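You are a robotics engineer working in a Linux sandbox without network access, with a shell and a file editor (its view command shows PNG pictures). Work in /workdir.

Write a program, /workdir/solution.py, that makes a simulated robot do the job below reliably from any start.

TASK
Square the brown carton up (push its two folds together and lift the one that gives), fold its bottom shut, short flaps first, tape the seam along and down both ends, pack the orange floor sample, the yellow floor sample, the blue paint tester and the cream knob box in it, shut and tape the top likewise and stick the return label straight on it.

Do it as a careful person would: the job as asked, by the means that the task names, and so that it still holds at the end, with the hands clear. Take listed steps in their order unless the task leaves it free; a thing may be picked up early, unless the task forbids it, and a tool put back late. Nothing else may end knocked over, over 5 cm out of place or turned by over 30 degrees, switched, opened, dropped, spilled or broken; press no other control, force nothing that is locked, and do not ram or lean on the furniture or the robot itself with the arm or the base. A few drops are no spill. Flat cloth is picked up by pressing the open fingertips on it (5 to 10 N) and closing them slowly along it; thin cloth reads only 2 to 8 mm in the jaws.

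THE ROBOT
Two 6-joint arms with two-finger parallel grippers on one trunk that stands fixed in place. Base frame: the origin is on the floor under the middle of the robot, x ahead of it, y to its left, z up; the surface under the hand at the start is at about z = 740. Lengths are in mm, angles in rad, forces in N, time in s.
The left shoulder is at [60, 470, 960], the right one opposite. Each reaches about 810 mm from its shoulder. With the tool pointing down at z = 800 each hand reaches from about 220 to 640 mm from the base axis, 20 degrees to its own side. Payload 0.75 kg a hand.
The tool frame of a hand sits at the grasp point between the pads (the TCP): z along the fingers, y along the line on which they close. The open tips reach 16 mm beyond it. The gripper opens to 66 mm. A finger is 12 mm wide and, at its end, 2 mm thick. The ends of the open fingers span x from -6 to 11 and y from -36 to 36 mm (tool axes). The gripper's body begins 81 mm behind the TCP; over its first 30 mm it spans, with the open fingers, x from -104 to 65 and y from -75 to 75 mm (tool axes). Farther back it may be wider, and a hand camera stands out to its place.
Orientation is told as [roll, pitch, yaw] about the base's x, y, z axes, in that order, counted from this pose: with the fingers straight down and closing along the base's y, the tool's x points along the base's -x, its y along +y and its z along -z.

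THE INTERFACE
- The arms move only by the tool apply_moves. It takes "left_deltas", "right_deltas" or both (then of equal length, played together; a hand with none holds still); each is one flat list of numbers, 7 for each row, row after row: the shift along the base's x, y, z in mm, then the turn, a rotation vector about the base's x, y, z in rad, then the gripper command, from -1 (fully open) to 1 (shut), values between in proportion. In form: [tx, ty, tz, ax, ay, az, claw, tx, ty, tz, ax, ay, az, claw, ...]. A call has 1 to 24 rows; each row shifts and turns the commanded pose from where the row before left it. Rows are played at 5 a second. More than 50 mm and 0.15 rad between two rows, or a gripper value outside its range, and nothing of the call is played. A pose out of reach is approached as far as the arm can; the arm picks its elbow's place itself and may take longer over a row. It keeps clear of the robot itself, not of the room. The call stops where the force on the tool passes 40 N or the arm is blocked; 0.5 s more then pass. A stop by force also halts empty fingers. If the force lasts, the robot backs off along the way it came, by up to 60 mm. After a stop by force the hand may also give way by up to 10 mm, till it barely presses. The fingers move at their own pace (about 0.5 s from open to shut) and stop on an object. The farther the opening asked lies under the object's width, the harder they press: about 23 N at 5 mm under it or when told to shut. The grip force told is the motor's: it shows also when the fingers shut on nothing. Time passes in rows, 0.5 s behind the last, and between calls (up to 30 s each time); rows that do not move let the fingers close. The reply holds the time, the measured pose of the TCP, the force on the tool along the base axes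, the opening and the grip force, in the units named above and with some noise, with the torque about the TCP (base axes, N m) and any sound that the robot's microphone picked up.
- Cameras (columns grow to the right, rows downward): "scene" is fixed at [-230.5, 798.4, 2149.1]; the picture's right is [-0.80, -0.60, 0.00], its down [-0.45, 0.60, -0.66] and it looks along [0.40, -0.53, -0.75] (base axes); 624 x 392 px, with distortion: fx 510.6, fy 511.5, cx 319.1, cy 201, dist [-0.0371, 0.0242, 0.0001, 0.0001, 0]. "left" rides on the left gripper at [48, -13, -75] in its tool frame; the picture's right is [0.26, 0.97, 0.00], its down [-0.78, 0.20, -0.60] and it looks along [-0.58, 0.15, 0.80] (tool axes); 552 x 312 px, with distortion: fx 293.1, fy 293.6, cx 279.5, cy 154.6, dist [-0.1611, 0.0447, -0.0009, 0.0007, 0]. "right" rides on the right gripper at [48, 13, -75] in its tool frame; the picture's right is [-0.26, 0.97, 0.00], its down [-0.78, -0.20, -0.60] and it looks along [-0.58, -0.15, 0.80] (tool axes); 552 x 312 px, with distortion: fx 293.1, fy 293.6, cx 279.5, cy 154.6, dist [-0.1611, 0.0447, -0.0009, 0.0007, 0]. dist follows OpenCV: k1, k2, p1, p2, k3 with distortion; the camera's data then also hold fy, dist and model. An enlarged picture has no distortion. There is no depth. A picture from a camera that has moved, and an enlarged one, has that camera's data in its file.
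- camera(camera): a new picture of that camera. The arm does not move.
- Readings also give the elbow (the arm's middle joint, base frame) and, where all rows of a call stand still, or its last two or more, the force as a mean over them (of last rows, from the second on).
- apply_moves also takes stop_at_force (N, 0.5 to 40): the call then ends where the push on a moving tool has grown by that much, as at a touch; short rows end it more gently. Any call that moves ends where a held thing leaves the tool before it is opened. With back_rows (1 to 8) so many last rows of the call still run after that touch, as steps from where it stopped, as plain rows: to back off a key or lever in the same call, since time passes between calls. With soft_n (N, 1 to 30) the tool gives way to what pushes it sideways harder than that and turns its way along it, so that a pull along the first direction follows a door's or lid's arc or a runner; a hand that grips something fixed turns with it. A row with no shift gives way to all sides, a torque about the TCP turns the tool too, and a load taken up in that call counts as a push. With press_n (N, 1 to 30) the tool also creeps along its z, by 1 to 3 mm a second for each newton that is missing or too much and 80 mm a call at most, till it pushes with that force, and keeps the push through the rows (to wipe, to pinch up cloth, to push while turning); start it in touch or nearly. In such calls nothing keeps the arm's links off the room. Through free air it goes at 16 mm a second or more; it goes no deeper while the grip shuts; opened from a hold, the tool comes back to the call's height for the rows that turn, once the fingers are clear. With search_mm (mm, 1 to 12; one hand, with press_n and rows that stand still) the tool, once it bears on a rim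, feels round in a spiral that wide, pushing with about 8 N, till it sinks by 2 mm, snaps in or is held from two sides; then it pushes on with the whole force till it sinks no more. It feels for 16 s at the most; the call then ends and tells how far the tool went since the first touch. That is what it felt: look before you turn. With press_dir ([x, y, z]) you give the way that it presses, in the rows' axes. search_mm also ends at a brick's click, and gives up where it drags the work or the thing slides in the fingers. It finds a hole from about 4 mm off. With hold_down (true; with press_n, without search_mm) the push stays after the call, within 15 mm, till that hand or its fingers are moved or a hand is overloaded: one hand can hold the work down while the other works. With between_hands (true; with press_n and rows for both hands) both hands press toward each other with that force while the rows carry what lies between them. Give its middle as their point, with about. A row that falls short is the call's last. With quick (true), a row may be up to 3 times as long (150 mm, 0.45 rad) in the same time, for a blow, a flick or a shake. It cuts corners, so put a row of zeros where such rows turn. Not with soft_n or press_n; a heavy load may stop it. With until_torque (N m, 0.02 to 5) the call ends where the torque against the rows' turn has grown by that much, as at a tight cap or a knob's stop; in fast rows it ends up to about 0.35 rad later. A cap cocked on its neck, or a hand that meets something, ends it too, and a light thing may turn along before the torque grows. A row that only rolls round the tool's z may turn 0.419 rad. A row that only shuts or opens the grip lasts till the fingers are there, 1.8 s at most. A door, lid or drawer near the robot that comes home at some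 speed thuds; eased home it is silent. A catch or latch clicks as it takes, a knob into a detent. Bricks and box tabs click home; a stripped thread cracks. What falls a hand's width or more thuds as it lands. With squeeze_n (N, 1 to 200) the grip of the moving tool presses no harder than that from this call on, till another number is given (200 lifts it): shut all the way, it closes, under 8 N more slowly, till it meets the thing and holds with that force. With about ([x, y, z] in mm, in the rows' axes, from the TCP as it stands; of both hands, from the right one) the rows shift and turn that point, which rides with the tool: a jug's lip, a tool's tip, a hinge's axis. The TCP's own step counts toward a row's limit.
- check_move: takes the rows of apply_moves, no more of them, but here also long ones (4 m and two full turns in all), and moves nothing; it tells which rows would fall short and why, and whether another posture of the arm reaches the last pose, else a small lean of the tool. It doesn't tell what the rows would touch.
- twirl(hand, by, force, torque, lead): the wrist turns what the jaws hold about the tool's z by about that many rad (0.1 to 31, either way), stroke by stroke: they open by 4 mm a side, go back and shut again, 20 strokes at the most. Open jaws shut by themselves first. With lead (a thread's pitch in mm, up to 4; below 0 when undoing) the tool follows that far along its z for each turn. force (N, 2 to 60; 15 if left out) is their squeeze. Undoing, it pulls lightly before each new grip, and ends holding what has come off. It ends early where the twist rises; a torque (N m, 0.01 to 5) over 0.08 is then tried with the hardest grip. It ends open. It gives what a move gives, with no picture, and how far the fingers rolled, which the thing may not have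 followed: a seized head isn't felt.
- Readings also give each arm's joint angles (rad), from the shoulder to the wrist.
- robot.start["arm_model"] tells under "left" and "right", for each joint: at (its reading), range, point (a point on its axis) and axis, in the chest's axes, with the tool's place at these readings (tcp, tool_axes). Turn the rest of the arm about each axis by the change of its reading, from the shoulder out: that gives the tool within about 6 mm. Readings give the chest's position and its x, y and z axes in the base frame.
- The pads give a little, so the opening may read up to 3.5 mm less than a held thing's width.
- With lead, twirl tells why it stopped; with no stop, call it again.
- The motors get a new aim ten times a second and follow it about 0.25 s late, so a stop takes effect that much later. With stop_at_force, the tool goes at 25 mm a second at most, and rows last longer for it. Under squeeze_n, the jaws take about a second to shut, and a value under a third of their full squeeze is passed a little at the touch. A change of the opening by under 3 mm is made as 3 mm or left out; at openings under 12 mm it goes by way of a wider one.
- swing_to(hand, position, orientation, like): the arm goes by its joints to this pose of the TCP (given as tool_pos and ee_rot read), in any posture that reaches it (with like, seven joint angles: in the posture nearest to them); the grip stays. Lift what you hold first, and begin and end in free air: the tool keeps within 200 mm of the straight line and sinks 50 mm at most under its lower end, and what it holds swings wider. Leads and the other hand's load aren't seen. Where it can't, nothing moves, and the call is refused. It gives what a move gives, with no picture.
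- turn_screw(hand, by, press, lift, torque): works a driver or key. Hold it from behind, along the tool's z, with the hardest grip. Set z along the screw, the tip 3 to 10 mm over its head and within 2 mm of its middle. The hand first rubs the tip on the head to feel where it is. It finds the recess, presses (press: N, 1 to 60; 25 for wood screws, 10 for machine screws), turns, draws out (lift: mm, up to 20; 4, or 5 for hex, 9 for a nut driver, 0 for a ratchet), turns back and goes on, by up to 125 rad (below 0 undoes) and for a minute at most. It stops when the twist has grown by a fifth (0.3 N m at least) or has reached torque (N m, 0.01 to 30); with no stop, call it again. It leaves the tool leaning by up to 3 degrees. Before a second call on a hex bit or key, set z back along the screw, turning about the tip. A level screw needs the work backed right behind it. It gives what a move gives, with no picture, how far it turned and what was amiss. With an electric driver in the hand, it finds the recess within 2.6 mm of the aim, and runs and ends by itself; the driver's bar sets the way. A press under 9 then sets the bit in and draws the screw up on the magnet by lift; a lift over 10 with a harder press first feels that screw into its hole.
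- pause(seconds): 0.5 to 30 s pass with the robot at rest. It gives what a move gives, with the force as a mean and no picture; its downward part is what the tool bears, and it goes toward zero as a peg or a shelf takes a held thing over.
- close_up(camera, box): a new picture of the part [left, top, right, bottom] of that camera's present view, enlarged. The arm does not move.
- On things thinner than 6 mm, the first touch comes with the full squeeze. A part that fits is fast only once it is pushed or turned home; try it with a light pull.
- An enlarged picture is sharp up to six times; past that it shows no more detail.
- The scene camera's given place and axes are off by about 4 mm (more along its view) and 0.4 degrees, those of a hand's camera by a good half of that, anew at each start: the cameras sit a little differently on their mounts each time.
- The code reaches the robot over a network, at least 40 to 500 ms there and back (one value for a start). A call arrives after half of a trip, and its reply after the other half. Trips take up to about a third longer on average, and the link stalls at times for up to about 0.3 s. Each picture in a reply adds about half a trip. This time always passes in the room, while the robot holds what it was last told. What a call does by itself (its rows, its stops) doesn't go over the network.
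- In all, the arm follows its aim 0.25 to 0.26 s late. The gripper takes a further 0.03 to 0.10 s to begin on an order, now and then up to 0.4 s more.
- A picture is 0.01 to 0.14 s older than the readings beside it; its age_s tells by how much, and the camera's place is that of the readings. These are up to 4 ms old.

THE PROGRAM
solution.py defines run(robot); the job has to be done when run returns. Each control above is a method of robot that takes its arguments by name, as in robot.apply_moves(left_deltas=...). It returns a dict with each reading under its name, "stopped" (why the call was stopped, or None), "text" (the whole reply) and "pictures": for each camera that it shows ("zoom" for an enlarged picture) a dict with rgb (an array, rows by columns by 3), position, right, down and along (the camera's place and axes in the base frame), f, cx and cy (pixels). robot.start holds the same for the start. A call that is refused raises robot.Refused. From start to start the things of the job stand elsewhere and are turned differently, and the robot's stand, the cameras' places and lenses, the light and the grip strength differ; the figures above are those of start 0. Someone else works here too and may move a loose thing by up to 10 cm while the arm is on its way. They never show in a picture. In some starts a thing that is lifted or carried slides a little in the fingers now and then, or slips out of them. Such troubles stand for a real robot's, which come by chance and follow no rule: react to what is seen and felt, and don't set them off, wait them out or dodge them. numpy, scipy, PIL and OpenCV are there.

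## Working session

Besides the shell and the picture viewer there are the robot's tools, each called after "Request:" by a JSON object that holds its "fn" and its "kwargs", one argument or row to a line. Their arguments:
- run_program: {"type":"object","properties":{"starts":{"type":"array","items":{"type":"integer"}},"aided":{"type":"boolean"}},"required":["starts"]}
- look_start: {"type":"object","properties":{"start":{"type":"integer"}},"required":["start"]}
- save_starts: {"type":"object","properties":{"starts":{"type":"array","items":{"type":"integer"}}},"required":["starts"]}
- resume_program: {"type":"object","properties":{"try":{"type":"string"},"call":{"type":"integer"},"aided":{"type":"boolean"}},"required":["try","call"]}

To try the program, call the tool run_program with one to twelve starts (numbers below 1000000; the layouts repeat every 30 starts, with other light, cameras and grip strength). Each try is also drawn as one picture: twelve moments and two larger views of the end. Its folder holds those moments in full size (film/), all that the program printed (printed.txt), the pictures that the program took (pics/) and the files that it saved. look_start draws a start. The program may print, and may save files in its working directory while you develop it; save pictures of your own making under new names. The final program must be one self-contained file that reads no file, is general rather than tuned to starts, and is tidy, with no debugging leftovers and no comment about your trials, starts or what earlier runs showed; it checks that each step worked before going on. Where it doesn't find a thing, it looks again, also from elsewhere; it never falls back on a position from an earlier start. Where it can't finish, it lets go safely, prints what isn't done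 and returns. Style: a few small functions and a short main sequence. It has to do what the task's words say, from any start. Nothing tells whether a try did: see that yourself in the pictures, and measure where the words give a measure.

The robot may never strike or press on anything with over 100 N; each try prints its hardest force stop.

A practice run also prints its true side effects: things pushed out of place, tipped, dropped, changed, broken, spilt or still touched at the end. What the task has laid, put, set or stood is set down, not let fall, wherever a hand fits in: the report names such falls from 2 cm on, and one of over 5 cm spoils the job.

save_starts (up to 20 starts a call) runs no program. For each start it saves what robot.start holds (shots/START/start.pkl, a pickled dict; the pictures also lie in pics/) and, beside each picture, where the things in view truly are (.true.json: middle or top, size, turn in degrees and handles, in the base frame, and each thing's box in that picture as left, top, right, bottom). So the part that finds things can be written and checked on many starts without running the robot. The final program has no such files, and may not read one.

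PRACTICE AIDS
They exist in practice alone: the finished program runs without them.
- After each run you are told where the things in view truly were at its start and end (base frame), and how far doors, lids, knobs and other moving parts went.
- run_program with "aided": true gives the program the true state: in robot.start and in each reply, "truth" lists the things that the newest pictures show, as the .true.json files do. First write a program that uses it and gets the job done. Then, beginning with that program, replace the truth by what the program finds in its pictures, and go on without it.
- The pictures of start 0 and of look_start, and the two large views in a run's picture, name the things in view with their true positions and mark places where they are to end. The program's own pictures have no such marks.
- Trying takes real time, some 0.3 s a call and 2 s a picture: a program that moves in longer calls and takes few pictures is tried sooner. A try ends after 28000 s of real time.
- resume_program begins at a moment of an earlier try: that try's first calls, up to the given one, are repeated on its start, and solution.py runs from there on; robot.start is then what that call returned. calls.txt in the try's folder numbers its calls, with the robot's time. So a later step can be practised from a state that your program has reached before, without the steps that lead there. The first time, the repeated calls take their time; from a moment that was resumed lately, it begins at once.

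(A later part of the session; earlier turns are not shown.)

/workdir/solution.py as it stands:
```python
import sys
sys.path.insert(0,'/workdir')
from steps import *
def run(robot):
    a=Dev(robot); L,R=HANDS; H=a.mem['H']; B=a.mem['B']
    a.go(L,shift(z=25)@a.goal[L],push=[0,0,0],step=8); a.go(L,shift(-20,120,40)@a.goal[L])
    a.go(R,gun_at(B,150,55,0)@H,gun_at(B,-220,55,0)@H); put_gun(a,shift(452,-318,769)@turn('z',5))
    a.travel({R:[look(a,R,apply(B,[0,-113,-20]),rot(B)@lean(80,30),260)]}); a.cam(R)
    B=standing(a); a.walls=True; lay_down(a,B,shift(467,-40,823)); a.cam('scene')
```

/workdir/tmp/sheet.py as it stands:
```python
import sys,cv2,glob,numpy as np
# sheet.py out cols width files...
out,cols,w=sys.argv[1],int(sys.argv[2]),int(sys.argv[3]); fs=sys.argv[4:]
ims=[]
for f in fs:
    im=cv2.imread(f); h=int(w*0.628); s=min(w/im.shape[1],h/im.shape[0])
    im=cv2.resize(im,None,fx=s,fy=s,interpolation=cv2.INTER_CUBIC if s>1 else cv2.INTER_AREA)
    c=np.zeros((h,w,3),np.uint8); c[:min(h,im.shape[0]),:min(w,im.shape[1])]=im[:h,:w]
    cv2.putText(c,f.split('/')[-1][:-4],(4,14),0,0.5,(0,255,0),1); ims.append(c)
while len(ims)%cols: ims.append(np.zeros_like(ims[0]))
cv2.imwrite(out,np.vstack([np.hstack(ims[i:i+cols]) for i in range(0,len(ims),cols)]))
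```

```bash
cd /workdir; cat runs/062_start20/printed.txt | tail -20; tail -25 runs/062_start20/calls.txt | cut -c1-200; ls runs/062_start20/pics | tail; cat tmp/v.sh; cat geo.py; cat fake.py; cat tmp/f.py; cat tmp/lay.py
```

```text
gun down t336 | r tip [ 384.5 -341.8  759.9] err [-3.2 -0.1  2.5] F [-1. -4. 14.] w 22 | [342.0, -157.0, 871.0] -53.0 90  bbf:90 fbf:90 lbf:93 lw:88 rbf:93 rw:88
{'name': 'red tape gun', 'centre': [444.0, -318.0, 769.0], 'size': [307.0, 125.0, 58.0], 'yaw': 6.0, 'tilt': 0, 'foot_top_z': [740.0, 798.0], 'handles': [[353.0, -346.0, 769.0]]}
near t354 | l tip [314.9  -9.3 873.9] err [0.3 3.3 0.8] F [-1.  5.  2.] w 0 | r tip [ 469.1 -222.6  874.1] err [-4.1  0.5  1. ] F [ 6.  0. -4.] w 0 | [342.0, -157.0, 871.0] -53.0 90 R[477, -198, 871] L[341, -20, 871] bbf:90 fbf:90 lbf:93 lw:88 rbf:93 rw:88
squeeze t358 | l tip [323.  -26.2 871.1] err [-0.6 -1.5 -2. ] F [-8. 14.  2.] w 0 | r tip [ 465.7 -213.4  872.7] err [ 1.3 -2.3 -0.3] F [12. -7. -4.] w 0 | [341.0, -155.0, 871.0] -53.0 90 L[341, -19, 871] R[475, -198, 871] bbf:90 fbf:90 lbf:93 lw:88 rbf:93 rw:88
0.3333333333333333 t360 | l tip [364.   10.3 920.7] err [-2.4 -5.1  1.7] F [ 1. -1. -2.] w 0 | r tip [ 459.4 -188.6  921.8] err [-4.2  8.4  2.7] F [ 1. -5. -3.] w 0 | [321.0, -126.0, 871.0] -65.0 90 R[443, -196, 871] L[349, 7, 871] bbf:90 fbf:90 lbf:93 lw:88 rbf:93 rw:88
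!! t361 None ["left hand out of reach, approached as far as the arm can: row 2 (row 2: the arm can't take that pose from this posture; short by 8.0 mm and 0.052 rad)"]
0.6666666666666666 t361 | l tip [369.2  13.  922.9] err [0. 0. 0.] F [-1.  1. -1.] w 0 | r tip [ 458.4 -181.6  925.5] err [0. 0. 0.] F [-3. -5.  2.] w 0 | [322.0, -121.0, 871.0] -66.0 90 L[353, 12, 871] R[443, -192, 871] bbf:90 fbf:90 lbf:93 lw:88 rbf:93 rw:88
!! t362 None ["left hand out of reach, approached as far as the arm can: row 1 (row 1: the arm can't take that pose from this posture; short by 8.0 mm and 0.052 rad)"]
1.0 t362 | l tip [371.8  14.4 923.6] err [0. 0. 0.] F [-1.  3.  0.] w 0 | r tip [ 461.5 -179.4  925.4] err [0. 0. 0.] F [-5. -8.  5.] w 0 | [325.0, -119.0, 871.0] -66.0 90 L[355, 14, 871] R[446, -190, 871] bbf:90 fbf:90 lbf:93 lw:88 rbf:93 rw:88
!! t369 stopped in row 6 (left hand): the force on the tool passed its limit at 40 N (the readings are from after the stop); the commanded pose is now the measured one []
!! t371 stopped in row 8 (left hand): the force on the tool passed its limit at 40 N (the readings are from after the stop); the commanded pose is now the measured one []
free t371 | l tip [438.1  42.1 917.6] err [0. 0. 0.] F [ 5. -0.  3.] w 0 | r tip [ 492.8 -167.7  919.7] err [0. 0. 0.] F [6. 1. 2.] w 0 | [360.0, -83.0, 872.0] -76.0 92 R[467, -175, 870] L[415, 43, 870] bbf:91 fbf:90 lbf:101 ltf:-1 lw:88 rbf:98 rtf:2 rw:88
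172 315.7 s apply_moves
173 317.3 s apply_moves
174 321.2 s apply_moves
175 326.6 s apply_moves
176 328.8 s apply_moves
177 332.2 s apply_moves
178 335.8 s apply_moves
179 338.1 s apply_moves
180 339.7 s apply_moves
181 339.8 s camera
182 344.0 s apply_moves
183 344.0 s camera
184 344.1 s camera
185 349.6 s apply_moves
186 352.6 s apply_moves
187 354.3 s apply_moves
188 355.7 s apply_moves
189 357.5 s apply_moves
190 360.1 s apply_moves
191 361.4 s apply_moves
192 362.1 s apply_moves
193 367.6 s apply_moves
194 369.2 s apply_moves
195 371.2 s apply_moves
196 371.2 s camera
218_zoom.json
218_zoom.png
229_right.json
229_right.png
231_right.json
231_right.png
232_scene.json
232_scene.png
245_scene.json
245_scene.png
#!/bin/bash
# v.sh run cols width pattern...  -> tmp/a.png
d=$(ls -d /workdir/runs/$1*); c=$2; w=$3; shift 3; f=""
for p in "$@"; do f="$f $(ls $d/$p)"; done
python3 /workdir/tmp/sheet.py /workdir/tmp/a.png $c $w $f
from lib import *
def box(lo,hi,p=np.zeros(3),R=np.eye(3)):
    lo,hi=np.minimum(lo,hi).astype(float),np.maximum(lo,hi).astype(float); return (np.array(p)+R@(lo+hi)/2,R,(hi-lo)/2)
def hand_boxes(h,p,R,w=66):
    B={}; s=-13 if h=='left' else 13
    for k in(1,-1):
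        for i,(z0,z1) in enumerate(((16,8),(8,-4),(-4,-20),(-20,-38),(-38,-55),(-55,-81))):
            a=min((16-(z0+z1)/2)/71,1)
            B['f%+d_%d'%(k,i)]=box([-4-18*a,k*w/2,z0],[8+19*a,k*(w/2+2+26*a),z1],p,R)
    B['rail']=box([-35,-75,-105],[25,75,-81],p,R); B['body']=box([-35,-35,-215],[35,35,-105],p,R)
    B['d405']=box([-108,-22,-140],[-62,22,-83],p,R); B['brk']=box([-70,-22,-140],[-30,22,-115],p,R); B['cam']=box([35,s-14,-92],[65,s+14,-62],p,R)
    return B
def link(a,b,r):
    d=b-a; return ((a+b)/2,frame(d,y=np.cross(d,[0.01,0.02,1])),np.array([r,r,np.linalg.norm(d)/2]))
def arm_boxes(h,p,R,w=66):
    B=hand_boxes(h,p,R,w); q=ik(h,p,R)[0][0]; _,_,e,wr=fk(h,q,True)
    B['fore']=link(e,wr,28); B['upper']=link(SH[h],e,35); return B
def carton_boxes(p,R,th=90,bot=(0,0,0,0),top=(0,0,0,0)):
    """frame: origin middle of front wall's inner face, x=u, y=v (toward top), z into the carton; flaps: front,right,back,left"""
    t=np.radians(th); e=np.array([np.cos(t),0,np.sin(t)]); A=np.array([-110.,0,0]); C=-A; B={}
    for n,a,b,k in zip(('front','right','back','left'),(A,C,C+160*e,A+160*e),(C,C+160*e,A+160*e,A),range(4)):
        L=np.linalg.norm(b-a); x=(b-a)/L; W=R@np.column_stack([x,[0,1,0],np.cross(x,[0,1,0])]); o=p+R@(a+b)/2; hv=50.5 if k%2==0 else 47
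        B[n]=box([-L/2,-hv,-3],[L/2,hv,0],o,W)
        for s,nm,an in((-1,'b',bot),(1,'t',top)):
            B[n+'_'+nm]=box([-L/2+3,0,-3],[L/2-3,80*s,0],o+W@[0,s*hv,0],W@Rx(s*np.radians(an[k])))
    return B
def gap(a,b):
    """separating-axis lower bound of the distance of two boxes"""
    ax=np.vstack([a[1].T,b[1].T,np.cross(a[1].T[:,None],b[1].T[None]).reshape(-1,3),(b[0]-a[0])[None]]); n=np.linalg.norm(ax,axis=1); ax=ax[n>1e-6]/n[n>1e-6,None]
    return (np.abs(ax@(b[0]-a[0]))-np.abs(ax@a[1])@a[2]-np.abs(ax@b[1])@b[2]).max()
def near(A,B,lim=15,skip=()):
    out=[(round(gap(a,b)),i,j) for i,a in A.items() for j,b in B.items() if np.linalg.norm(a[0]-b[0])<np.linalg.norm(a[2])+np.linalg.norm(b[2])+lim and not any(s in i+':'+j for s in skip)]
    return sorted(o for o in out if o[0]<lim)[:3]
ROOM={'table':box([250,-700,700],[900,700,740]),'platform':box([-200,-700,500],[175,700,822])}
def check(L=None,R=None,things={},tag='',lim=15,skip=('_0:','_1:')):
    S={}; txt=tag
    for h,t in(('left',L),('right',R)):
        if t is None: continue
        S[h]=arm_boxes(h,*t); txt+=' %s %s %s'%(h[0],reach(h,*t[:2]),near(S[h],{**ROOM,**things},lim,skip))
    if len(S)==2: txt+=' LR %s'%near(S['left'],S['right'],30)
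    print(txt)
"""offline stand-in for the robot: plays rows on the kinematic model and reports the tightest joints / gaps"""
from dev import *
import dev
class Fake:
    def __init__(s,q={'left':[-52,6,79,0,96,-52],'right':[40,-6,97,0,90,40]},truth=()):
        s.q={h:np.array(q[h],float) for h in HANDS}; s.w={h:66. for h in HANDS}; s.t=0.; s.truth=list(truth); s.things=lambda:{}; s.start=s.read(); s.n=0
    def read(s):
        r={'time_s':s.t,'stopped':None,'text':'','truth':s.truth,'pictures':{'scene':None,'left':None,'right':None}}
        for h in HANDS:
            T=links(h,s.q[h])[2]; q=np.radians(s.q[h]*([-1,1,1,-1,1,-1] if h=='left' else 1))
            r.update({h+'_tool_pos':T[:3,3],h+'_ee_rot':Rotation.from_matrix((T@turn('y',180))[:3,:3]).as_euler('xyz'),h+'_joint angles':np.insert(q,2,0),h+'_gripper_width':s.w[h],h+'_force':np.zeros(3)})
        return r
    def apply_moves(s,**k):
        s.n+=1; rows={h:np.reshape(k[h+'_deltas'],(-1,7)) for h in HANDS if h+'_deltas' in k}; worst={}
        for i in range(len(next(iter(rows.values())))):
            for h in rows:
                T=stepped(links(h,s.q[h])[2],rows[h][i,:6]); q=nearest_posture(h,T,s.q[h]); q=s.q[h]+(q-s.q[h]+180)%360-180; s.q[h]=q; s.w[h]=33*(1-rows[h][i,6])
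                if joint_room(q)<6: worst[h]=min(worst.get(h,(99,)),(round(joint_room(q)),str(q.round())))
            s.t+=0.2
            if i%2==0:
                S={h:geo.arm_boxes(h,*pr(links(h,s.q[h])[2]),s.w[h]) for h in HANDS}
                for key,g in [(h+'-room',geo.near(S[h],{**geo.ROOM,**s.things()},8,('_0:','_1:'))) for h in rows]+[('LR',geo.near(S['left'],S['right'],12))]:
                    if g: worst[key]=min(worst.get(key,(99,)),g[0])
        if worst: print('   call',s.n,worst)
        return s.read()
    def swing_to(s,hand,like,**k):
        s.n+=1; print('   call',s.n,'swing',hand); s.q[hand]=np.degrees(np.delete(like,2))*([-1,1,1,-1,1,-1] if hand=='left' else 1); return s.read()
    def camera(s,camera): return s.read()
    def pause(s,seconds): return s.read()
Dev.save=lambda s:None
Dev.show=lambda s,tag,*h:print(tag,end=' | ')
import sys; sys.path.insert(0,'/workdir')
from fake import *
import solution, steps
B=shift(407,-107,918)@turn('z',37); H=shift(-68,-17,2.5)@lean(0,35,180)
q={'left':postures('left',B@tip_at([55,65,6],lean(-150,42)))[0],'right':postures('right',steps.gun_at(B,200,30,15)@H)[0]}
f=Fake(q,truth=[{'name':'red tape gun'}])
o=Dev.__init__
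def init(s,r): o(s,r); s.mem['H']=H; s.mem['B']=B
Dev.__init__=init
solution.standing=lambda a:B
Dev.zoom=lambda *a:None
f.things=lambda:{k:v for k,v in Sb(B,(90,)*4).items()} if f.n<21 else {}
solution.run(f)
import sys; sys.path.insert(0,'/workdir')
from geo import *
import json,glob
def layout(k):
    T={}
    for f in glob.glob('/workdir/shots/%d/pics/*.true.json'%k):
        t=json.load(open(f))
        for x in (t if isinstance(t,list) else t['things']): T[x['name']]=x
    return T
def tb(t):
    s=np.array(t['size'])/2; return (np.array(t['centre']),Rz(np.radians(t['yaw'])),s)
def things(T):
    O={n.split()[0]:tb(t) for n,t in T.items() if n.split()[0] in('orange','yellow','blue','cream')}
    if 'return label' in T:
        l=T['return label']; R=Rz(np.radians(l['yaw'])); O['feeder']=(np.array(l['centre'])+R@[0,26,-37.5],R,np.array([60,59,37.5]))
    if 'red tape gun' in T:
        g=T['red tape gun']; R=Rz(np.radians(g['yaw'])); c=np.array(g['centre'])
        O['handle']=box([-153,-28,-20],[-35,-6,29],c,R); O['roll']=box([-30,-45,-29],[70,59,29],c,R); O['nose']=box([70,-62,-29],[153,-20,29],c,R)
    return O
if __name__=='__main__':
  im=np.full((5*330,6*400,3),255,np.uint8)
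  for k in range(30):
    T=layout(k); O=things(T); c=T.get('brown carton')
    if c is None: print(k,'no carton',[n for n in T][:3]); continue
    R=Rz(np.radians(c['yaw'])); p=np.array(c['centre']); hook=p+R@[80,-130.5,0]
    F=box([-110,-130.5,-2],[270,130.5,10],p,R); first={}
    for s in range(0,200,5):
        for n,o in O.items():
            if n not in first and gap((F[0]+[s,0,0],F[1],F[2]),o)<0: first[n]=s
    print(k,'mid',(p+R@[80,0,0])[:2].round(),c['yaw'],'hook x %.0f'%hook[0],first,'missing',{'orange','yellow','blue','cream','feeder','roll'}-set(O) or '')
```

```bash
cd /workdir; tmp/v.sh 062 2 700 'pics/231_right.png' 'pics/232_scene.png' 'pics/218_zoom.png' 'pics/245_scene.png'; cat lib.py | head -60
```

```text
import numpy as np, cv2
from scipy.spatial.transform import Rotation as Rot
R0=np.diag([-1.,1,-1])
np.set_printoptions(precision=1,suppress=True,linewidth=200)
def unit(v):
    v=np.array(v,float); return v/np.linalg.norm(v)
def rot(v): return Rot.from_rotvec(np.array(v,float)).as_matrix()
def rvec(R): return Rot.from_matrix(R).as_rotvec()
def rpy(r,p,y): return Rot.from_euler('xyz',[r,p,y],degrees=True).as_matrix()@R0
def frame(z,y=None,x=None):
    z=unit(z)
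    if y is not None:
        y=np.array(y,float); y=unit(y-z*(y@z)); x=np.cross(y,z)
    else:
        x=np.array(x,float); x=unit(x-z*(x@z)); y=np.cross(z,x)
    return np.column_stack([x,y,z])
class Bot:
    def __init__(s,robot):
        s.robot=robot; s.r=robot.start; s.cmd={}; s.grip={}
        for h in('left','right'):
            s.cmd[h]=s.pose(h); s.grip[h]=-1.0 if s.r[h+'_gripper_width']>60 else 1.0
    def pose(s,h):
        return np.array(s.r[h+'_tool_pos'],float), Rot.from_euler('xyz',s.r[h+'_ee_rot']).as_matrix()@R0
    def show(s,tag=''):
        for h in('left','right'):
            p,R=s.pose(h); cp,cR=s.cmd[h]
            print(tag,h[0],'t%.0f'%s.r['time_s'],p,'err',p-cp,np.degrees(rvec(R@cR.T)),'F',s.r[h+'_force'],'w',s.r[h+'_gripper_width'],s.r['stopped'] or '')
    def go(s,left=None,right=None,step=45,ang=0.14,grip={},hold=0,**kw):
        T={h:t for h,t in(('left',left),('right',right)) if t is not None}
        n=1
        for h,(p,R) in T.items():
            cp,cR=s.cmd[h]
            n=max(n,int(np.ceil(np.linalg.norm(np.array(p)-cp)/step)),int(np.ceil(np.linalg.norm(rvec(R@cR.T))/ang)))
        s.grip.update(grip)
        rows={h:[list((np.array(p)-s.cmd[h][0])/n)+list(rvec(R@s.cmd[h][1].T)/n)+[s.grip[h]]]*n+[[0]*6+[s.grip[h]]]*hold for h,(p,R) in T.items()}
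        for i in range(0,n+hold,24):
            s.r=s.robot.apply_moves(**{h+'_deltas':[float(x) for r in rows[h][i:i+24] for x in r] for h in T},**kw)
            if s.r['stopped']: break
        for h,(p,R) in T.items(): s.cmd[h]=(np.array(p,float),R) if not s.r['stopped'] else s.pose(h)
        return s.r
    def swing(s,h,p,R,like=None):
        kw={} if like is None else {'like':like}
        s.r=s.robot.swing_to(hand=h,position=[float(x) for x in p],orientation=[float(x) for x in Rot.from_matrix(R@R0).as_euler('xyz')],**kw)
        s.cmd[h]=(np.array(p,float),R)
    def cam(s,c): 
        r=s.robot.camera(camera=c); s.truth={t['name']:t for t in r.get('truth',[])}
        return r['pictures'][c]
    def zoom(s,c,box): return s.robot.close_up(camera=c,box=[int(x) for x in box])['pictures']['zoom']
def project(pic,P):
    P=np.atleast_2d(np.array(P,float))-pic['position']
    z=P@pic['along']; x=P@pic['right']/z; y=P@pic['down']/z
    if 'dist' in pic:
        k1,k2,p1,p2,k3=pic['dist']; r2=x*x+y*y; k=1+k1*r2+k2*r2*r2+k3*r2**3
        x,y=x*k+2*p1*x*y+p2*(r2+2*x*x),y*k+p1*(r2+2*y*y)+2*p2*x*y
    return np.column_stack([pic['f']*x+pic['cx'],pic.get('fy',pic['f'])*y+pic['cy']])

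CAM={'left':(np.array([48,-13,-75.]),np.array([[0.26,0.97,0],[-0.78,0.20,-0.60],[-0.58,0.15,0.80]]).T),
     'right':(np.array([48,13,-75.]),np.array([[-0.26,0.97,0],[-0.78,-0.20,-0.60],[-0.58,-0.15,0.80]]).T)}
def aim(h,target,dist,R,up=0.2):
    """TCP pose with orientation R that puts target in the upper middle of the picture at dist."""
```

View /workdir/tmp/a.png

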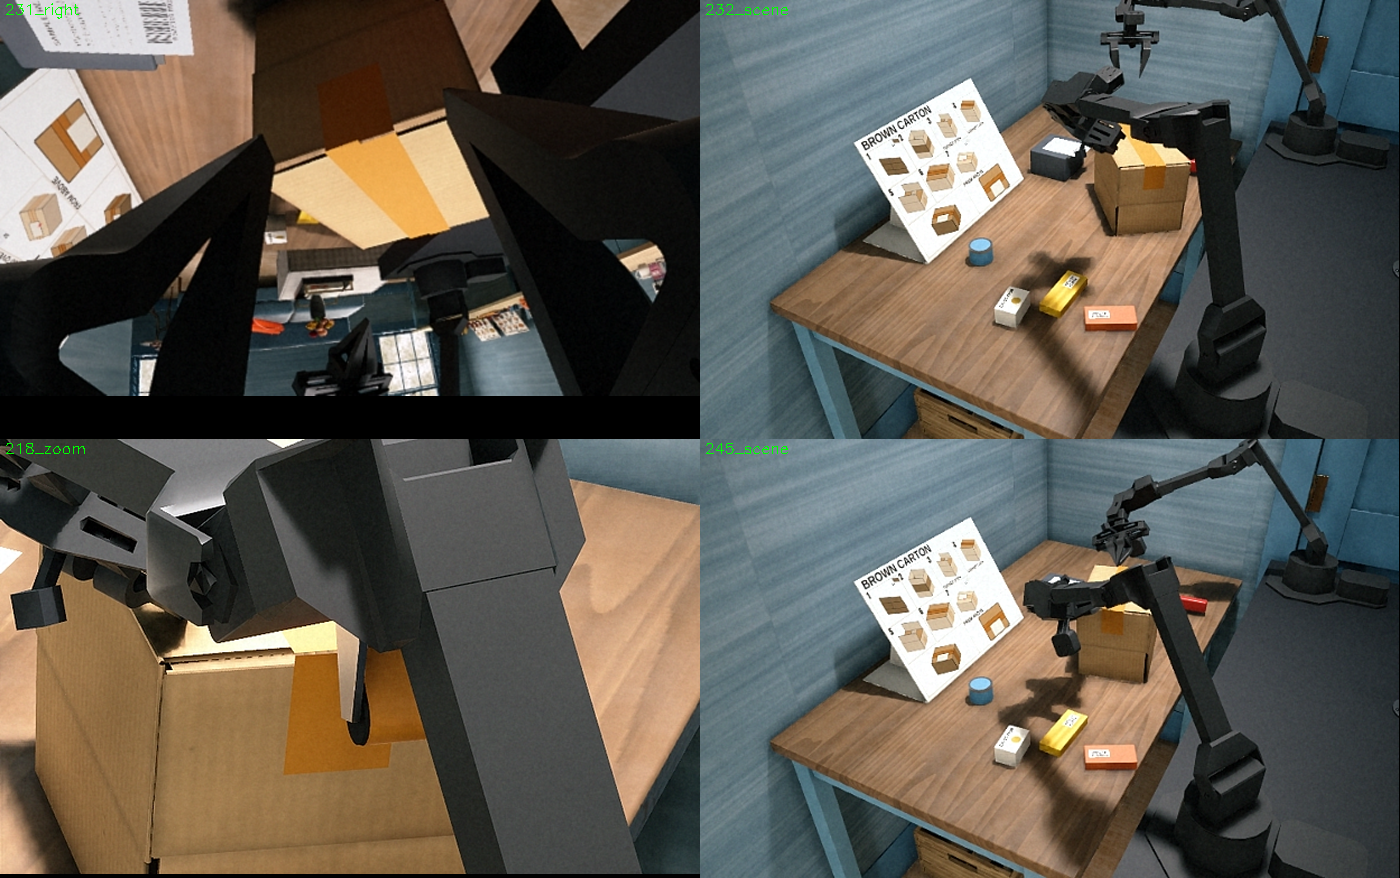

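```bash
cd /workdir; ls runs/040*; for r in 036 037 038 039 040 041 042 043 044 045 046 047; do echo "== $r"; tail -8 runs/${r}*/printed.txt | cut -c1-230; done
```

```text
calls.txt
film
film.png
printed.txt
solution.py
== 036
[0, 0, -8] [-3.0, -3.3, 5.9] [-5.3 -4.4  0. ]
[0, 0, -2] [-1.3, -0.9, 0.4] [-4.2 -3.9  1. ]
0 82.8 0.26 res 0.201 range -2.31 2.47
1 261.8 -1.93 res 0.526 range -0.07 6.61
2 237.1 1.54 res 0.56 range -0.48 4.7
3 7.5 -0.17 res 0.107 range -0.53 -0.03
4 99.5 -0.02 res 0.236 range -0.91 1.58
5 -1.4 -0.15 res 0.067 range -0.25 -0.04
== 037
squeeze t114 | l tip [460.9 180.3 845.9] err [1.7 0.2 0.9] F [-2.  7.  2.] w 66 | r tip [459.2 -45.4 847.6] err [0.1 0.6 2.6] F [ -2. -10.   3.] w 66 | [469.0, 66.0, 742.0] -91.0 0 bbf:-36 lbf:-3 lw:92 rbf:-4 rw:92
5 t114 | l tip [460.  180.3 849.5] err [ 0.9  0.3 -0.5] F [ 2.  6. -5.] w 66 | r tip [458.7 -45.6 850. ] err [-0.3  0.4  0.1] F [ 2. -6. -4.] w 66 | [469.0, 66.0, 742.0] -91.0 0 bbf:-36 lbf:-3 lw:92 rbf:-4 rw:92
10 t115 | l tip [461.6 181.  856.1] err [2.5 0.9 1.1] F [ 4.  5. -5.] w 66 | r tip [458.9 -44.9 855.1] err [-0.1  1.1  0.1] F [ 3. -3. -5.] w 66 | [469.0, 66.0, 742.0] -91.0 0 bbf:-36 lbf:-3 lw:93 rbf:-4 rw:93
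15 t116 | l tip [461.4 180.8 860.4] err [2.2 0.7 0.4] F [ 4.  4. -6.] w 66 | r tip [459.1 -45.1 860.3] err [0.1 0.9 0.4] F [ 4. -2. -4.] w 66 | [469.0, 66.0, 742.0] -91.0 0 bbf:-36 lbf:-3 lw:92 rbf:-4 rw:92
20 t117 | l tip [460.9 181.  865.9] err [1.7 0.9 0.9] F [ 5.  5. -5.] w 66 | r tip [459.  -45.  865.5] err [0.  1.  0.6] F [ 4. -2. -4.] w 66 | [469.0, 66.0, 742.0] -91.0 0 bbf:-36 lbf:-3 lw:92 rbf:-4 rw:92
30 t119 | l tip [460.5 180.9 875.7] err [1.4 0.8 0.7] F [ 4.  5. -5.] w 66 | r tip [458.5 -45.2 874.8] err [-0.5  0.8 -0.1] F [ 5. -3. -4.] w 66 | [469.0, 65.0, 742.0] -91.0 0 bbf:-36 lbf:-3 lw:92 rbf:-4 rw:92
45 t120 | l tip [457.2 179.1 889. ] err [-1.8 -1.  -0.9] F [ 0.  6. -5.] w 66 | r tip [457.4 -45.6 887.3] err [-1.6  0.5 -2.5] F [ 1. -5. -4.] w 66 | [468.0, 65.0, 742.0] -90.0 0 bbf:-36 lbf:-3 lw:92 rbf:-4 rw:92
== 038
(9, 0) t116 | l tip [461.  181.2 845.5] err [1.9 1.1 0.5] F [ 6.  7. -6.] w 66 | r tip [459.1 -44.5 846.7] err [0.1 1.4 1.6] F [ 4. -4. -4.] w 66 | None None None bbf:-36 lbf:-3 lw:93 rbf:-4 rw:93
(9, 8) t118 | l tip [461.1 181.2 853.4] err [2.  1.1 0.4] F [ 6.  8. -6.] w 66 | r tip [459.  -44.7 854. ] err [0.  1.3 1. ] F [ 4. -5. -4.] w 66 | None None None bbf:-36 lbf:-3 lw:93 rbf:-4 rw:93
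(12, 0) t123 | l tip [442.1 155.2 848. ] err [-16.1 -24.2   2.9] F [ 4.  0. -5.] w 66 | r tip [434.3 -18.4 850.6] err [-23.9  27.    5.3] F [ 5.  2. -5.] w 66 | None None None bbf:-36 lbf:-3 lw:133 rbf:-4 rw:133
(12, 8) t124 | l tip [442.2 154.7 855.9] err [-16.  -24.7   2.8] F [ 3. -0. -5.] w 66 | r tip [433.5 -18.8 858.7] err [-24.7  26.6   5.5] F [ 3.  2. -5.] w 66 | None None None bbf:-36 lbf:-3 lw:133 rbf:-4 rw:133
(15, 0) t129 | l tip [438.6 150.  849.2] err [-19.5 -29.3   4. ] F [ 5. -1. -6.] w 66 | r tip [429.1 -13.2 853.3] err [-29.   32.1   8. ] F [ 4.  2. -5.] w 66 | None None None bbf:-36 lbf:-3 lw:135 rbf:-4 rw:135
(15, 8) t130 | l tip [438.1 149.3 857.5] err [-19.9 -30.    4.3] F [ 5. -0. -6.] w 66 | r tip [428.9 -13.5 860.6] err [-29.2  31.8   7.3] F [ 5.  2. -5.] w 66 | None None None bbf:-36 lbf:-3 lw:135 rbf:-4 rw:135
(20, 0) t136 | l tip [439.5 151.  848.8] err [-18.5 -28.3   3.6] F [ 6.  6. -6.] w 66 | r tip [427.3 -10.3 854.5] err [-30.6  34.8   9.1] F [ 3. -3. -4.] w 66 | None None None bbf:-36 lbf:-3 lw:135 rbf:-4 rw:135
(20, 8) t137 | l tip [439.7 151.  857.2] err [-18.3 -28.3   4. ] F [ 6.  4. -6.] w 66 | r tip [427.1 -10.3 861.4] err [-30.8  34.8   8. ] F [ 4. -3. -4.] w 66 | None None None bbf:-36 lbf:-3 lw:135 rbf:-4 rw:135
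== 039
-x t27 | r tip [390.3 -55.6 773. ] err [0.4 0.8 1.8] F [ 3.  3. -2.] w 50 | [430.0, 76.0, 742.0] -91.0 0 lw:2
vert t38 | r tip [431.1   1.3 751.9] err [ 0.   0.1 -0.1] F [ 7. 10.  9.] w 50 | [430.0, 76.0, 742.0] -91.0 0 lw:2
!! t39 None ['right hand out of reach, approached as far as the arm can: row 3 (row 3: joint 2 at its end (1 is at the shoulder); short by 5.0 mm and 0.0 rad)']
vert t39 | r tip [431.2   1.3 751.7] err [0. 0. 0.] F [-5. -9. 13.] w 50 | [430.0, 76.0, 742.0] -91.0 0 lw:2
vert t40 | r tip [431.1   1.4 751.7] err [ 0.1  0.2 -0.3] F [ 7.  7. 13.] w 50 | [430.0, 76.0, 742.0] -91.0 0 lw:2
outer t52 | r tip [433.7   1.4 753.5] err [0.5 0.4 0. ] F [2. 2. 4.] w 0 | [431.0, 76.0, 742.0] -91.0 0 lw:2
outer t54 | r tip [439.7  12.1 752.7] err [ 6.5 -8.9 -0.7] F [ -6. -10.  18.] w 0 | [437.0, 87.0, 742.0] -91.0 0 lw:2
outer t56 | r tip [431.9   3.1 753.6] err [-1.2  2.1  0.1] F [6. 7. 8.] w 0 | [429.0, 78.0, 742.0] -91.0 0 lw:2
== 040
[ -8.    9.1 126.  -94.   49.1  -2. ] [ 29.5  15.3 116.7 111.1  33.4  -0.5]
near t116 | l tip [459.8 188.9 837. ] err [ 0.7  0.8 -0.9] F [-3.  2.  2.] w 66 | r tip [461.8 -54.8 837. ] err [ 2.7 -0.7 -0.9] F [-4. -3.  3.] w 66 | [469.0, 64.0, 742.0] -90.0 0 R[468, -45, 824] L[469, 179, 824] bbf:-36 lbf:-3 
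squeeze t118 | l tip [463.  184.6 838.5] err [3.9 4.5 0.6] F [-4. 11.  2.] w 66 | r tip [463.6 -50.  836. ] err [ 4.4 -3.9 -1.9] F [ -3. -14.   3.] w 66 | [469.0, 66.0, 742.0] -91.0 0 R[467, -43, 824] L[470, 181, 824] bbf:-36 lbf:
5 t119 | l tip [463.3 184.6 841. ] err [ 4.1  4.5 -1.9] F [ 2. 10. -6.] w 66 | r tip [462.1 -50.  837.3] err [ 3.1 -3.9 -5.5] F [ 2. -9. -6.] w 66 | [468.0, 66.0, 742.0] -91.0 0 R[467, -43, 824] L[469, 181, 824] bbf:-36 lbf:-3 lw:
10 t120 | l tip [463.  185.  846.4] err [ 3.9  4.9 -1.5] F [ 4.  9. -5.] w 66 | r tip [463.  -49.5 843.3] err [ 4.  -3.4 -4.6] F [ 5. -6. -5.] w 66 | [469.0, 66.0, 742.0] -91.0 0 R[467, -42, 824] L[470, 181, 824] bbf:-36 lbf:-3 lw
20 t122 | l tip [463.2 184.5 857.4] err [ 4.1  4.4 -0.5] F [ 4.  7. -5.] w 66 | r tip [463.1 -50.3 853.7] err [ 4.  -4.2 -4.1] F [ 5. -6. -5.] w 66 | [468.0, 66.0, 742.0] -90.0 0 R[467, -43, 824] L[468, 180, 824] bbf:-36 lbf:-3 lw
== 041
+x t12 | l tip [435.   81.4 752.7] err [ 4.6 11.  -0.3] F [-6. 11. 18.] w 50 | [433.0, 61.0, 742.0] -90.0 0  lw:2
+x t15 | l tip [425.8  92.2 752.7] err [-4.4 -3.1 -0.3] F [ 5. -7.  5.] w 50 | [426.0, 69.0, 742.0] -89.0 0  lw:2
-x t32 | l tip [425.4  92.9 751.6] err [-3.7  2.7 -1.3] F [ 7. -5.  3.] w 50 | [425.0, 71.0, 742.0] -89.0 0  lw:2
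-x t34 | l tip [432.7  80.8 751.4] err [ 3.5 10.5 -1.4] F [-7.  8. 14.] w 50 | [432.0, 60.0, 742.0] -89.0 0  lw:2
-x t37 | l tip [422.1  92.9 751.6] err [-6.9 -2.3 -1.2] F [ 6. -6.  3.] w 50 | [423.0, 70.0, 742.0] -88.0 0  lw:2
flap t54 | l tip [347.4  87.8 753.3] err [ 0.6 -0.7  0.1] F [ 1. -2.  2.] w 30 | [424.0, 69.0, 742.0] -88.0 0  lw:2
flap t56 | l tip [352.9  75.6 753.1] err [ 6.   7.  -0.1] F [-5. 10. 19.] w 30 | [429.0, 58.0, 742.0] -88.0 0  lw:2
flap t58 | l tip [344.3  91.6 753. ] err [-2.6 -1.9 -0.2] F [ 4. -5.  2.] w 30 | [422.0, 71.0, 742.0] -88.0 0  lw:2
== 042
(-15, 0, 0) t120 | l tip [449.2 184.7 838.7] err [5.1 4.6 0.8] F [ 6.  7. -5.] w 66 | r tip [448.8 -49.7 836. ] err [ 4.7 -3.6 -1.9] F [ 5. -6. -5.] w 66 | [468.0, 66.0, 742.0] -91.0 0 R[468, -43, 824] L[470, 181, 824] bbf:-36 lbf
(0, 0, 0) t122 | l tip [461.3 185.2 839. ] err [2.1 5.1 1. ] F [-6. 10.  2.] w 66 | r tip [461.9 -49.2 838.6] err [ 2.9 -3.2  0.6] F [ -5. -13.   3.] w 66 | [468.0, 66.0, 742.0] -91.0 0 R[467, -42, 824] L[469, 182, 824] bbf:-36 lb
(0, 0, -20) t123 | l tip [462.4 184.6 819.9] err [3.3 4.5 1.9] F [-4.  9.  2.] w 66 | r tip [463.  -49.7 820. ] err [ 3.9 -3.6  2. ] F [ -3. -13.   3.] w 66 | [468.0, 67.0, 742.0] -91.0 0 L[470, 182, 824] R[467, -42, 824] lbf:-3 l
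(0, 0, 15) t124 | l tip [464.5 185.  854.1] err [5.3 4.9 1.1] F [ 4.  6. -5.] w 66 | r tip [462.6 -49.4 849.6] err [ 3.6 -3.4 -3.4] F [ 5. -4. -5.] w 66 | [468.0, 66.0, 742.0] -90.0 0 R[467, -43, 824] L[468, 181, 824] bbf:-36 lbf:
(0, 0, 15) t125 | l tip [463.8 185.  854.3] err [4.7 4.9 1.3] F [ 6.  6. -6.] w 66 | r tip [462.1 -49.5 850. ] err [ 3.1 -3.5 -2.9] F [ 4. -4. -4.] w 66 | [468.0, 66.0, 742.0] -90.0 0 R[467, -43, 824] L[468, 181, 824] bbf:-36 lbf:
(0, 0, -20) t128 | l tip [462.2 185.3 820.2] err [3.1 5.2 2.2] F [-4. 11.  3.] w 66 | r tip [463.2 -49.3 819.7] err [ 4.2 -3.3  1.7] F [ -4. -12.   3.] w 66 | [468.0, 67.0, 742.0] -90.0 0 L[469, 182, 824] R[467, -41, 824] lbf:-3 l
(0, 0, -10) t133 | l tip [462.7 184.6 828.3] err [3.6 4.5 0.3] F [ 4.  7. -6.] w 66 | r tip [461.6 -50.1 824.2] err [ 2.5 -4.  -3.7] F [ 4. -4. -6.] w 66 | [467.0, 67.0, 742.0] -90.0 0 R[467, -42, 824] L[468, 182, 824] lbf:-3 lw:9
== 043
fwd t120 | l tip [470.6 178.8 891.8] err [1.3 1.8 2.7] F [-5.  7.  1.] w 0 | r tip [469.7 -49.1 890.7] err [ 0.7 -0.1  1.6] F [ -5. -10.   2.] w 0 | [469.0, 66.0, 742.0] -92.0 0 R[466, -45, 824] L[472, 178, 824] bbf:-36 lbf:-3 lw:
push 12 t121 | l tip [471.1 178.7 891.5] err [1.9 1.7 2.4] F [-3. 13. -0.] w 0 | r tip [470.1 -49.1 890.5] err [ 1.1 -0.1  1.4] F [ -6. -15.   1.] w 0 | [470.0, 66.0, 742.0] -92.0 0 R[466, -45, 824] L[473, 178, 824] bbf:-36 lbf:-3
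back t122 | l tip [452.5 179.2 891.6] err [3.3 2.3 2.4] F [ 7.  9. -4.] w 0 | r tip [451.4 -48.3 886.5] err [ 2.4  0.7 -2.6] F [ 6. -7. -4.] w 0 | [470.0, 68.0, 742.0] -93.0 0 R[465, -44, 824] L[475, 179, 824] bbf:-36 lbf:-3 lw:90
fwd t124 | l tip [472.6 179.3 893.7] err [3.3 2.4 4.5] F [-4. 13.  2.] w 0 | r tip [469.3 -47.9 891.7] err [0.2 1.1 2.6] F [ -7. -16.   2.] w 0 | [470.0, 70.0, 742.0] -93.0 0 R[464, -43, 824] L[476, 181, 824] bbf:-36 lbf:-3 lw:90 
push 18 t125 | l tip [473.3 179.2 894.1] err [4.  2.3 4.9] F [-6. 20.  2.] w 0 | r tip [469.2 -47.5 891.4] err [0.2 1.5 2.2] F [ -6. -21.   0.] w 0 | [470.0, 70.0, 742.0] -93.0 0 R[464, -42, 824] L[476, 181, 824] bbf:-36 lbf:-3 lw
back t127 | l tip [426.7 141.  896.2] err [-21.4 -35.8   6.7] F [ 6. -0. -4.] w 0 | r tip [414.3 -13.3 894.2] err [-33.5  35.6   4.8] F [ 6.  3. -4.] w 0 | [451.0, 109.0, 793.0] -100.0 28 R[429, -20, 919] L[463, 175, 817] bbf:-36 
fwd t128 | l tip [445.8 140.5 897.8] err [-22.4 -36.2   8.2] F [-6.  2.  2.] w 0 | r tip [433.  -11.1 898.9] err [-34.9  37.7   9.4] F [-6. -5.  1.] w 0 | [452.0, 111.0, 796.0] -100.0 30 R[431, -15, 925] L[463, 177, 817] bbf:-36 l
up t130 | l tip [446.2 140.3 924.8] err [-21.9 -36.5   5.3] F [ 0.  1. -3.] w 0 | r tip [433.4 -11.7 922.2] err [-34.4  37.2   2.8] F [-0. -2. -4.] w 0 | [454.0, 108.0, 790.0] -98.0 26 R[437, -6, 918] L[466, 194, 822] bbf:-36 lbf:
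== 044
R fwd t114 | r tip [467.9 -35.1 908.7] err [-1.1  1.   2.7] F [-7. -3.  9.] w 0 | [469.0, 64.0, 742.0] -90.0 0  bbf:-36 lbf:-3 lw:93 rbf:-4 rw:93
L on top t117 | l tip [468.2 163.1 908.1] err [-0.8 -0.8  2. ] F [ 0.  1. 15.] w 0 | [469.0, 64.0, 742.0] -90.0 0  bbf:-36 lbf:-3 lw:92 rbf:-4 rw:92
both back t119 | l tip [456.1 170.2 910.5] err [6.8 6.2 4.4] F [ 8. -2.  8.] w 0 | r tip [448.  -39.6 895.2] err [ -0.8  -3.2 -10.7] F [5. 4. 0.] w 0 | [467.0, 64.0, 744.0] -90.0 3  bbf:-36 lbf:-3 lw:95 rbf:-4 rw:95
both fwd t120 | l tip [466.7 163.8 908.8] err [-2.2 -0.2  2.7] F [-9.  4. 12.] w 0 | r tip [471.7 -46.  892.6] err [  2.9  -9.4 -13.2] F [-8. -8. -1.] w 0 | [467.0, 64.0, 742.0] -90.0 1  bbf:-36 lbf:-3 lw:92 rbf:-4 rw:92
R side t129 | r tip [475.9 -50.5 774. ] err [ 6.7 -1.5  0.9] F [-4. -9.  3.] w 0 | [467.0, 64.0, 742.0] -90.0 0  bbf:-36 lbf:-3 lw:93 rbf:-4 rw:93
R back t130 | r tip [448.  -50.6 769.9] err [ 4.  -1.6 -3.1] F [ 6. -3. -6.] w 0 | [467.0, 65.0, 742.0] -90.0 0  bbf:-36 lbf:-3 lw:93 rbf:-4 rw:93
R fwd t132 | r tip [498.9 -50.  773.2] err [ 4.8 -1.   0.1] F [-7. -9.  4.] w 0 | [467.0, 65.0, 742.0] -90.0 0  bbf:-36 lbf:-3 lw:93 rbf:-4 rw:93
R up t133 | r tip [497.1 -48.9 791.1] err [ 3.1  0.1 -7. ] F [ 7. -0. -5.] w 0 | [468.0, 65.0, 742.0] -90.0 0  bbf:-36 lbf:-3 lw:93 rbf:-4 rw:93
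== 045
  up t157 | r tip [460.6 -42.9 832.6] err [ -6.1   5.1 -10.3] F [ 6. -1. -9.] w 0 | [467.0, 66.0, 744.0] -91.0 1  bbf:-36 lbf:-3 lw:93 rbf:-2 rw:93
  dn t159 | r tip [464.  -41.5 822.3] err [-2.7  6.5 13.8] F [ -9. -14.  13.] w 0 | [468.0, 66.0, 742.0] -91.0 0  bbf:-36 lbf:-3 lw:96 rbf:-2 rw:96
wall t110 t164 | r tip [457.1 -40.6 850.2] err [ -9.6   7.4 -12.6] F [-6. -9.  4.] w 0 | [469.0, 66.0, 742.0] -91.0 0  bbf:-36 lbf:-3 lw:95 rbf:-2 rw:95
  up t166 | r tip [455.8 -39.9 860.4] err [-11.    8.1 -22.2] F [ 7. -2. -8.] w 0 | [468.0, 66.0, 746.0] -91.0 2  bbf:-36 lbf:-3 lw:93 rbf:-2 rw:93
  dn t168 | r tip [456.6 -38.5 846.9] err [-10.    9.6  -1.3] F [-4. -8.  9.] w 0 | [469.0, 66.0, 742.0] -92.0 0  bbf:-36 lbf:-3 lw:96 rbf:-2 rw:96
wall t35 t175 | r tip [464.8 -43.1 826.3] err [-2.1  4.8  3.2] F [ -6. -10.   2.] w 0 | [469.0, 66.0, 742.0] -92.0 0  bbf:-36 lbf:-3 lw:95 rbf:-2 rw:95
  up t176 | r tip [463.4 -41.  840.9] err [-3.4  6.9 -2.2] F [-0. -4. -3.] w 0 | [469.0, 66.0, 742.0] -92.0 0  bbf:-36 lbf:-3 lw:95 rbf:-2 rw:95
  dn t178 | r tip [465.2 -43.6 813.4] err [-1.8  4.2  5.3] F [ 1. -6.  3.] w 0 | [469.0, 66.0, 742.0] -92.0 0  bbf:-36 lbf:-3 lw:96 rbf:-2 rw:96
== 046
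squeeze t120 | l tip [471.9 180.5 837.3] err [ 2.9  3.4 -0.6] F [-2. 10.  2.] w 66 | r tip [473.3 -52.2 838. ] err [ 4.2 -3.1 -0.1] F [ -3. -12.   4.] w 66 | [472.0, 65.0, 742.0] -90.0 0  bbf:-36 lbf:-3 lw:91 rbf:-4 rw:91
0.16666666666666666 t121 | l tip [454.  149.1 876.9] err [ -6.9 -10.4  -0.2] F [-1.  3. -4.] w 66 | r tip [449.9 -51.6 876.9] err [-11.1  14.6  -0.3] F [ 4.  1. -5.] w 66 | [467.0, 38.0, 788.0] -95.0 25  bbf:-36 lbf:-3 lw:122 rbf:
0.5833333333333333 t124 | l tip [434.2 106.6 908.8] err [-6.2 -9.7  1.9] F [-7.  4.  0.] w 66 | r tip [431.6 -95.9 908. ] err [-8.8 13.7  1. ] F [-5. -4.  0.] w 66 | [440.0, -19.0, 781.0] -92.0 20  bbf:-36 lbf:-3 lw:120 rbf:-4 rw:
1.0 t126 | l tip [412.8  68.3 874.4] err [-2.4 -4.7  3.9] F [-5.  7.  1.] w 66 | r tip [ 427.2 -135.9  925.4] err [11.4 16.6 53.8] F [-9. -6. 36.] w 64 | [437.0, -40.0, 742.0] -90.0 0  bbf:-36 lbf:-3 lw:87 rbf:-4 rw:87
!! t128 stopped in row 3 (right hand): the force on the tool passed its limit at 40 N (the readings are from after the stop); the commanded pose is now the measured one []
down t128 | l tip [415.   69.1 870.3] err [0. 0. 0.] F [-1.  1. -0.] w 66 | r tip [ 427.9 -135.7  926.9] err [0. 0. 0.] F [-2. -1.  3.] w 65 | [437.0, -40.0, 742.0] -90.0 1  bbf:-36 lbf:-3 lw:87 rbf:-4 rw:87
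!! t129 stopped in row 3 (right hand): the force on the tool passed its limit at 43 N (the readings are from after the stop); the commanded pose is now the measured one []
free t131 | l tip [413.9 122.8 869.7] err [-1.1 -0.2 -0.8] F [ 5. -2. -4.] w 66 | r tip [ 413.4 -203.   871.2] err [-1.6 -0.   0.8] F [1. 0. 2.] w 66 | [448.0, 9.0, 752.0] -96.0 5  bbf:-36 lbf:-3 lw:44 rbf:-3 rw:44
== 047
!! t115 None ["left hand out of reach, approached as far as the arm can: row 2 (row 2: the arm would meet the robot's body; short by 3.0 mm and 0.0 rad)", "right hand out of reach, approached as far as the arm can: row 2 (row 2: t
near t116 | l tip [384.9 178.9 825.1] err [-0.2  1.4 -4. ] F [-2.  4.  3.] w 44 | r tip [387.5 -48.  823.3] err [ 2.4  1.5 -5.9] F [-2. -4.  4.] w 44 | [491.0, 89.0, 742.0] -95.0 0  bbf:-36 lbf:-3 lw:94 rbf:-2 rw:94
pinch t117 | l tip [385.4 175.8 825.5] err [ 0.3 -1.5 -3.6] F [-2.  2.  1.] w 0 | r tip [386.4 -48.5 819.9] err [ 1.3  1.  -9.2] F [ 1.  4. -5.] w 0 | [491.0, 89.0, 742.0] -95.0 0  bbf:-36 lbf:-3 lw:92 rbf:-2 rw:92
0.16666666666666666 t119 | l tip [379.8 156.9 889.2] err [ 1.6 -1.6 -1. ] F [ 0.  1. -5.] w 0 | r tip [377.  -69.  888.6] err [-1.   1.2 -1.6] F [ 3.  6. -3.] w 0 | [491.0, 89.0, 742.0] -95.0 0  bbf:-36 lbf:-3 lw:92 rbf:-2 rw:92
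0.5833333333333333 t122 | l tip [384.7 110.3 965.2] err [ 1.6 -1.3 -2.1] F [-5.  5. -2.] w 0 | r tip [ 381.8 -119.7  965.6] err [-0.6  2.3 -2.4] F [-1. -2. -4.] w 0 | [498.0, 88.0, 742.0] -95.0 0  bbf:-38 lbf:-3 lw:86 rbf:-2 rw:86
1.0 t125 | l tip [407.6  63.6 948.2] err [ 1.4 -0.5 -4.1] F [-8.  7. -2.] w 0 | r tip [ 405.7 -171.5  955.5] err [-0.4  1.9  1.1] F [-6. -5. -2.] w 0 | [498.0, 88.0, 742.0] -95.0 0  bbf:-38 lbf:-3 lw:86 rbf:-2 rw:86
down t126 | l tip [409.3  62.  945.8] err [ 3.1 -2.1 -4.5] F [-4.  2.  0.] w 0 | r tip [ 405.7 -170.6  952.2] err [-0.3  2.8 -0.2] F [2. 0. 2.] w 0 | [498.0, 88.0, 742.0] -95.0 0  bbf:-38 lbf:-3 lw:86 rbf:-2 rw:86
free t129 | l tip [410.3  81.7 998.6] err [  4.3  -3.1 -10. ] F [ 0.  0. -3.] w 44 | r tip [ 406.6 -173.4 1012.5] err [ 0.6  3.3 -1.9] F [-2. -1. -3.] w 44 | [498.0, 88.0, 742.0] -95.0 0  bbf:-36 lbf:-3 lw:86 rbf:-2 rw:86
```

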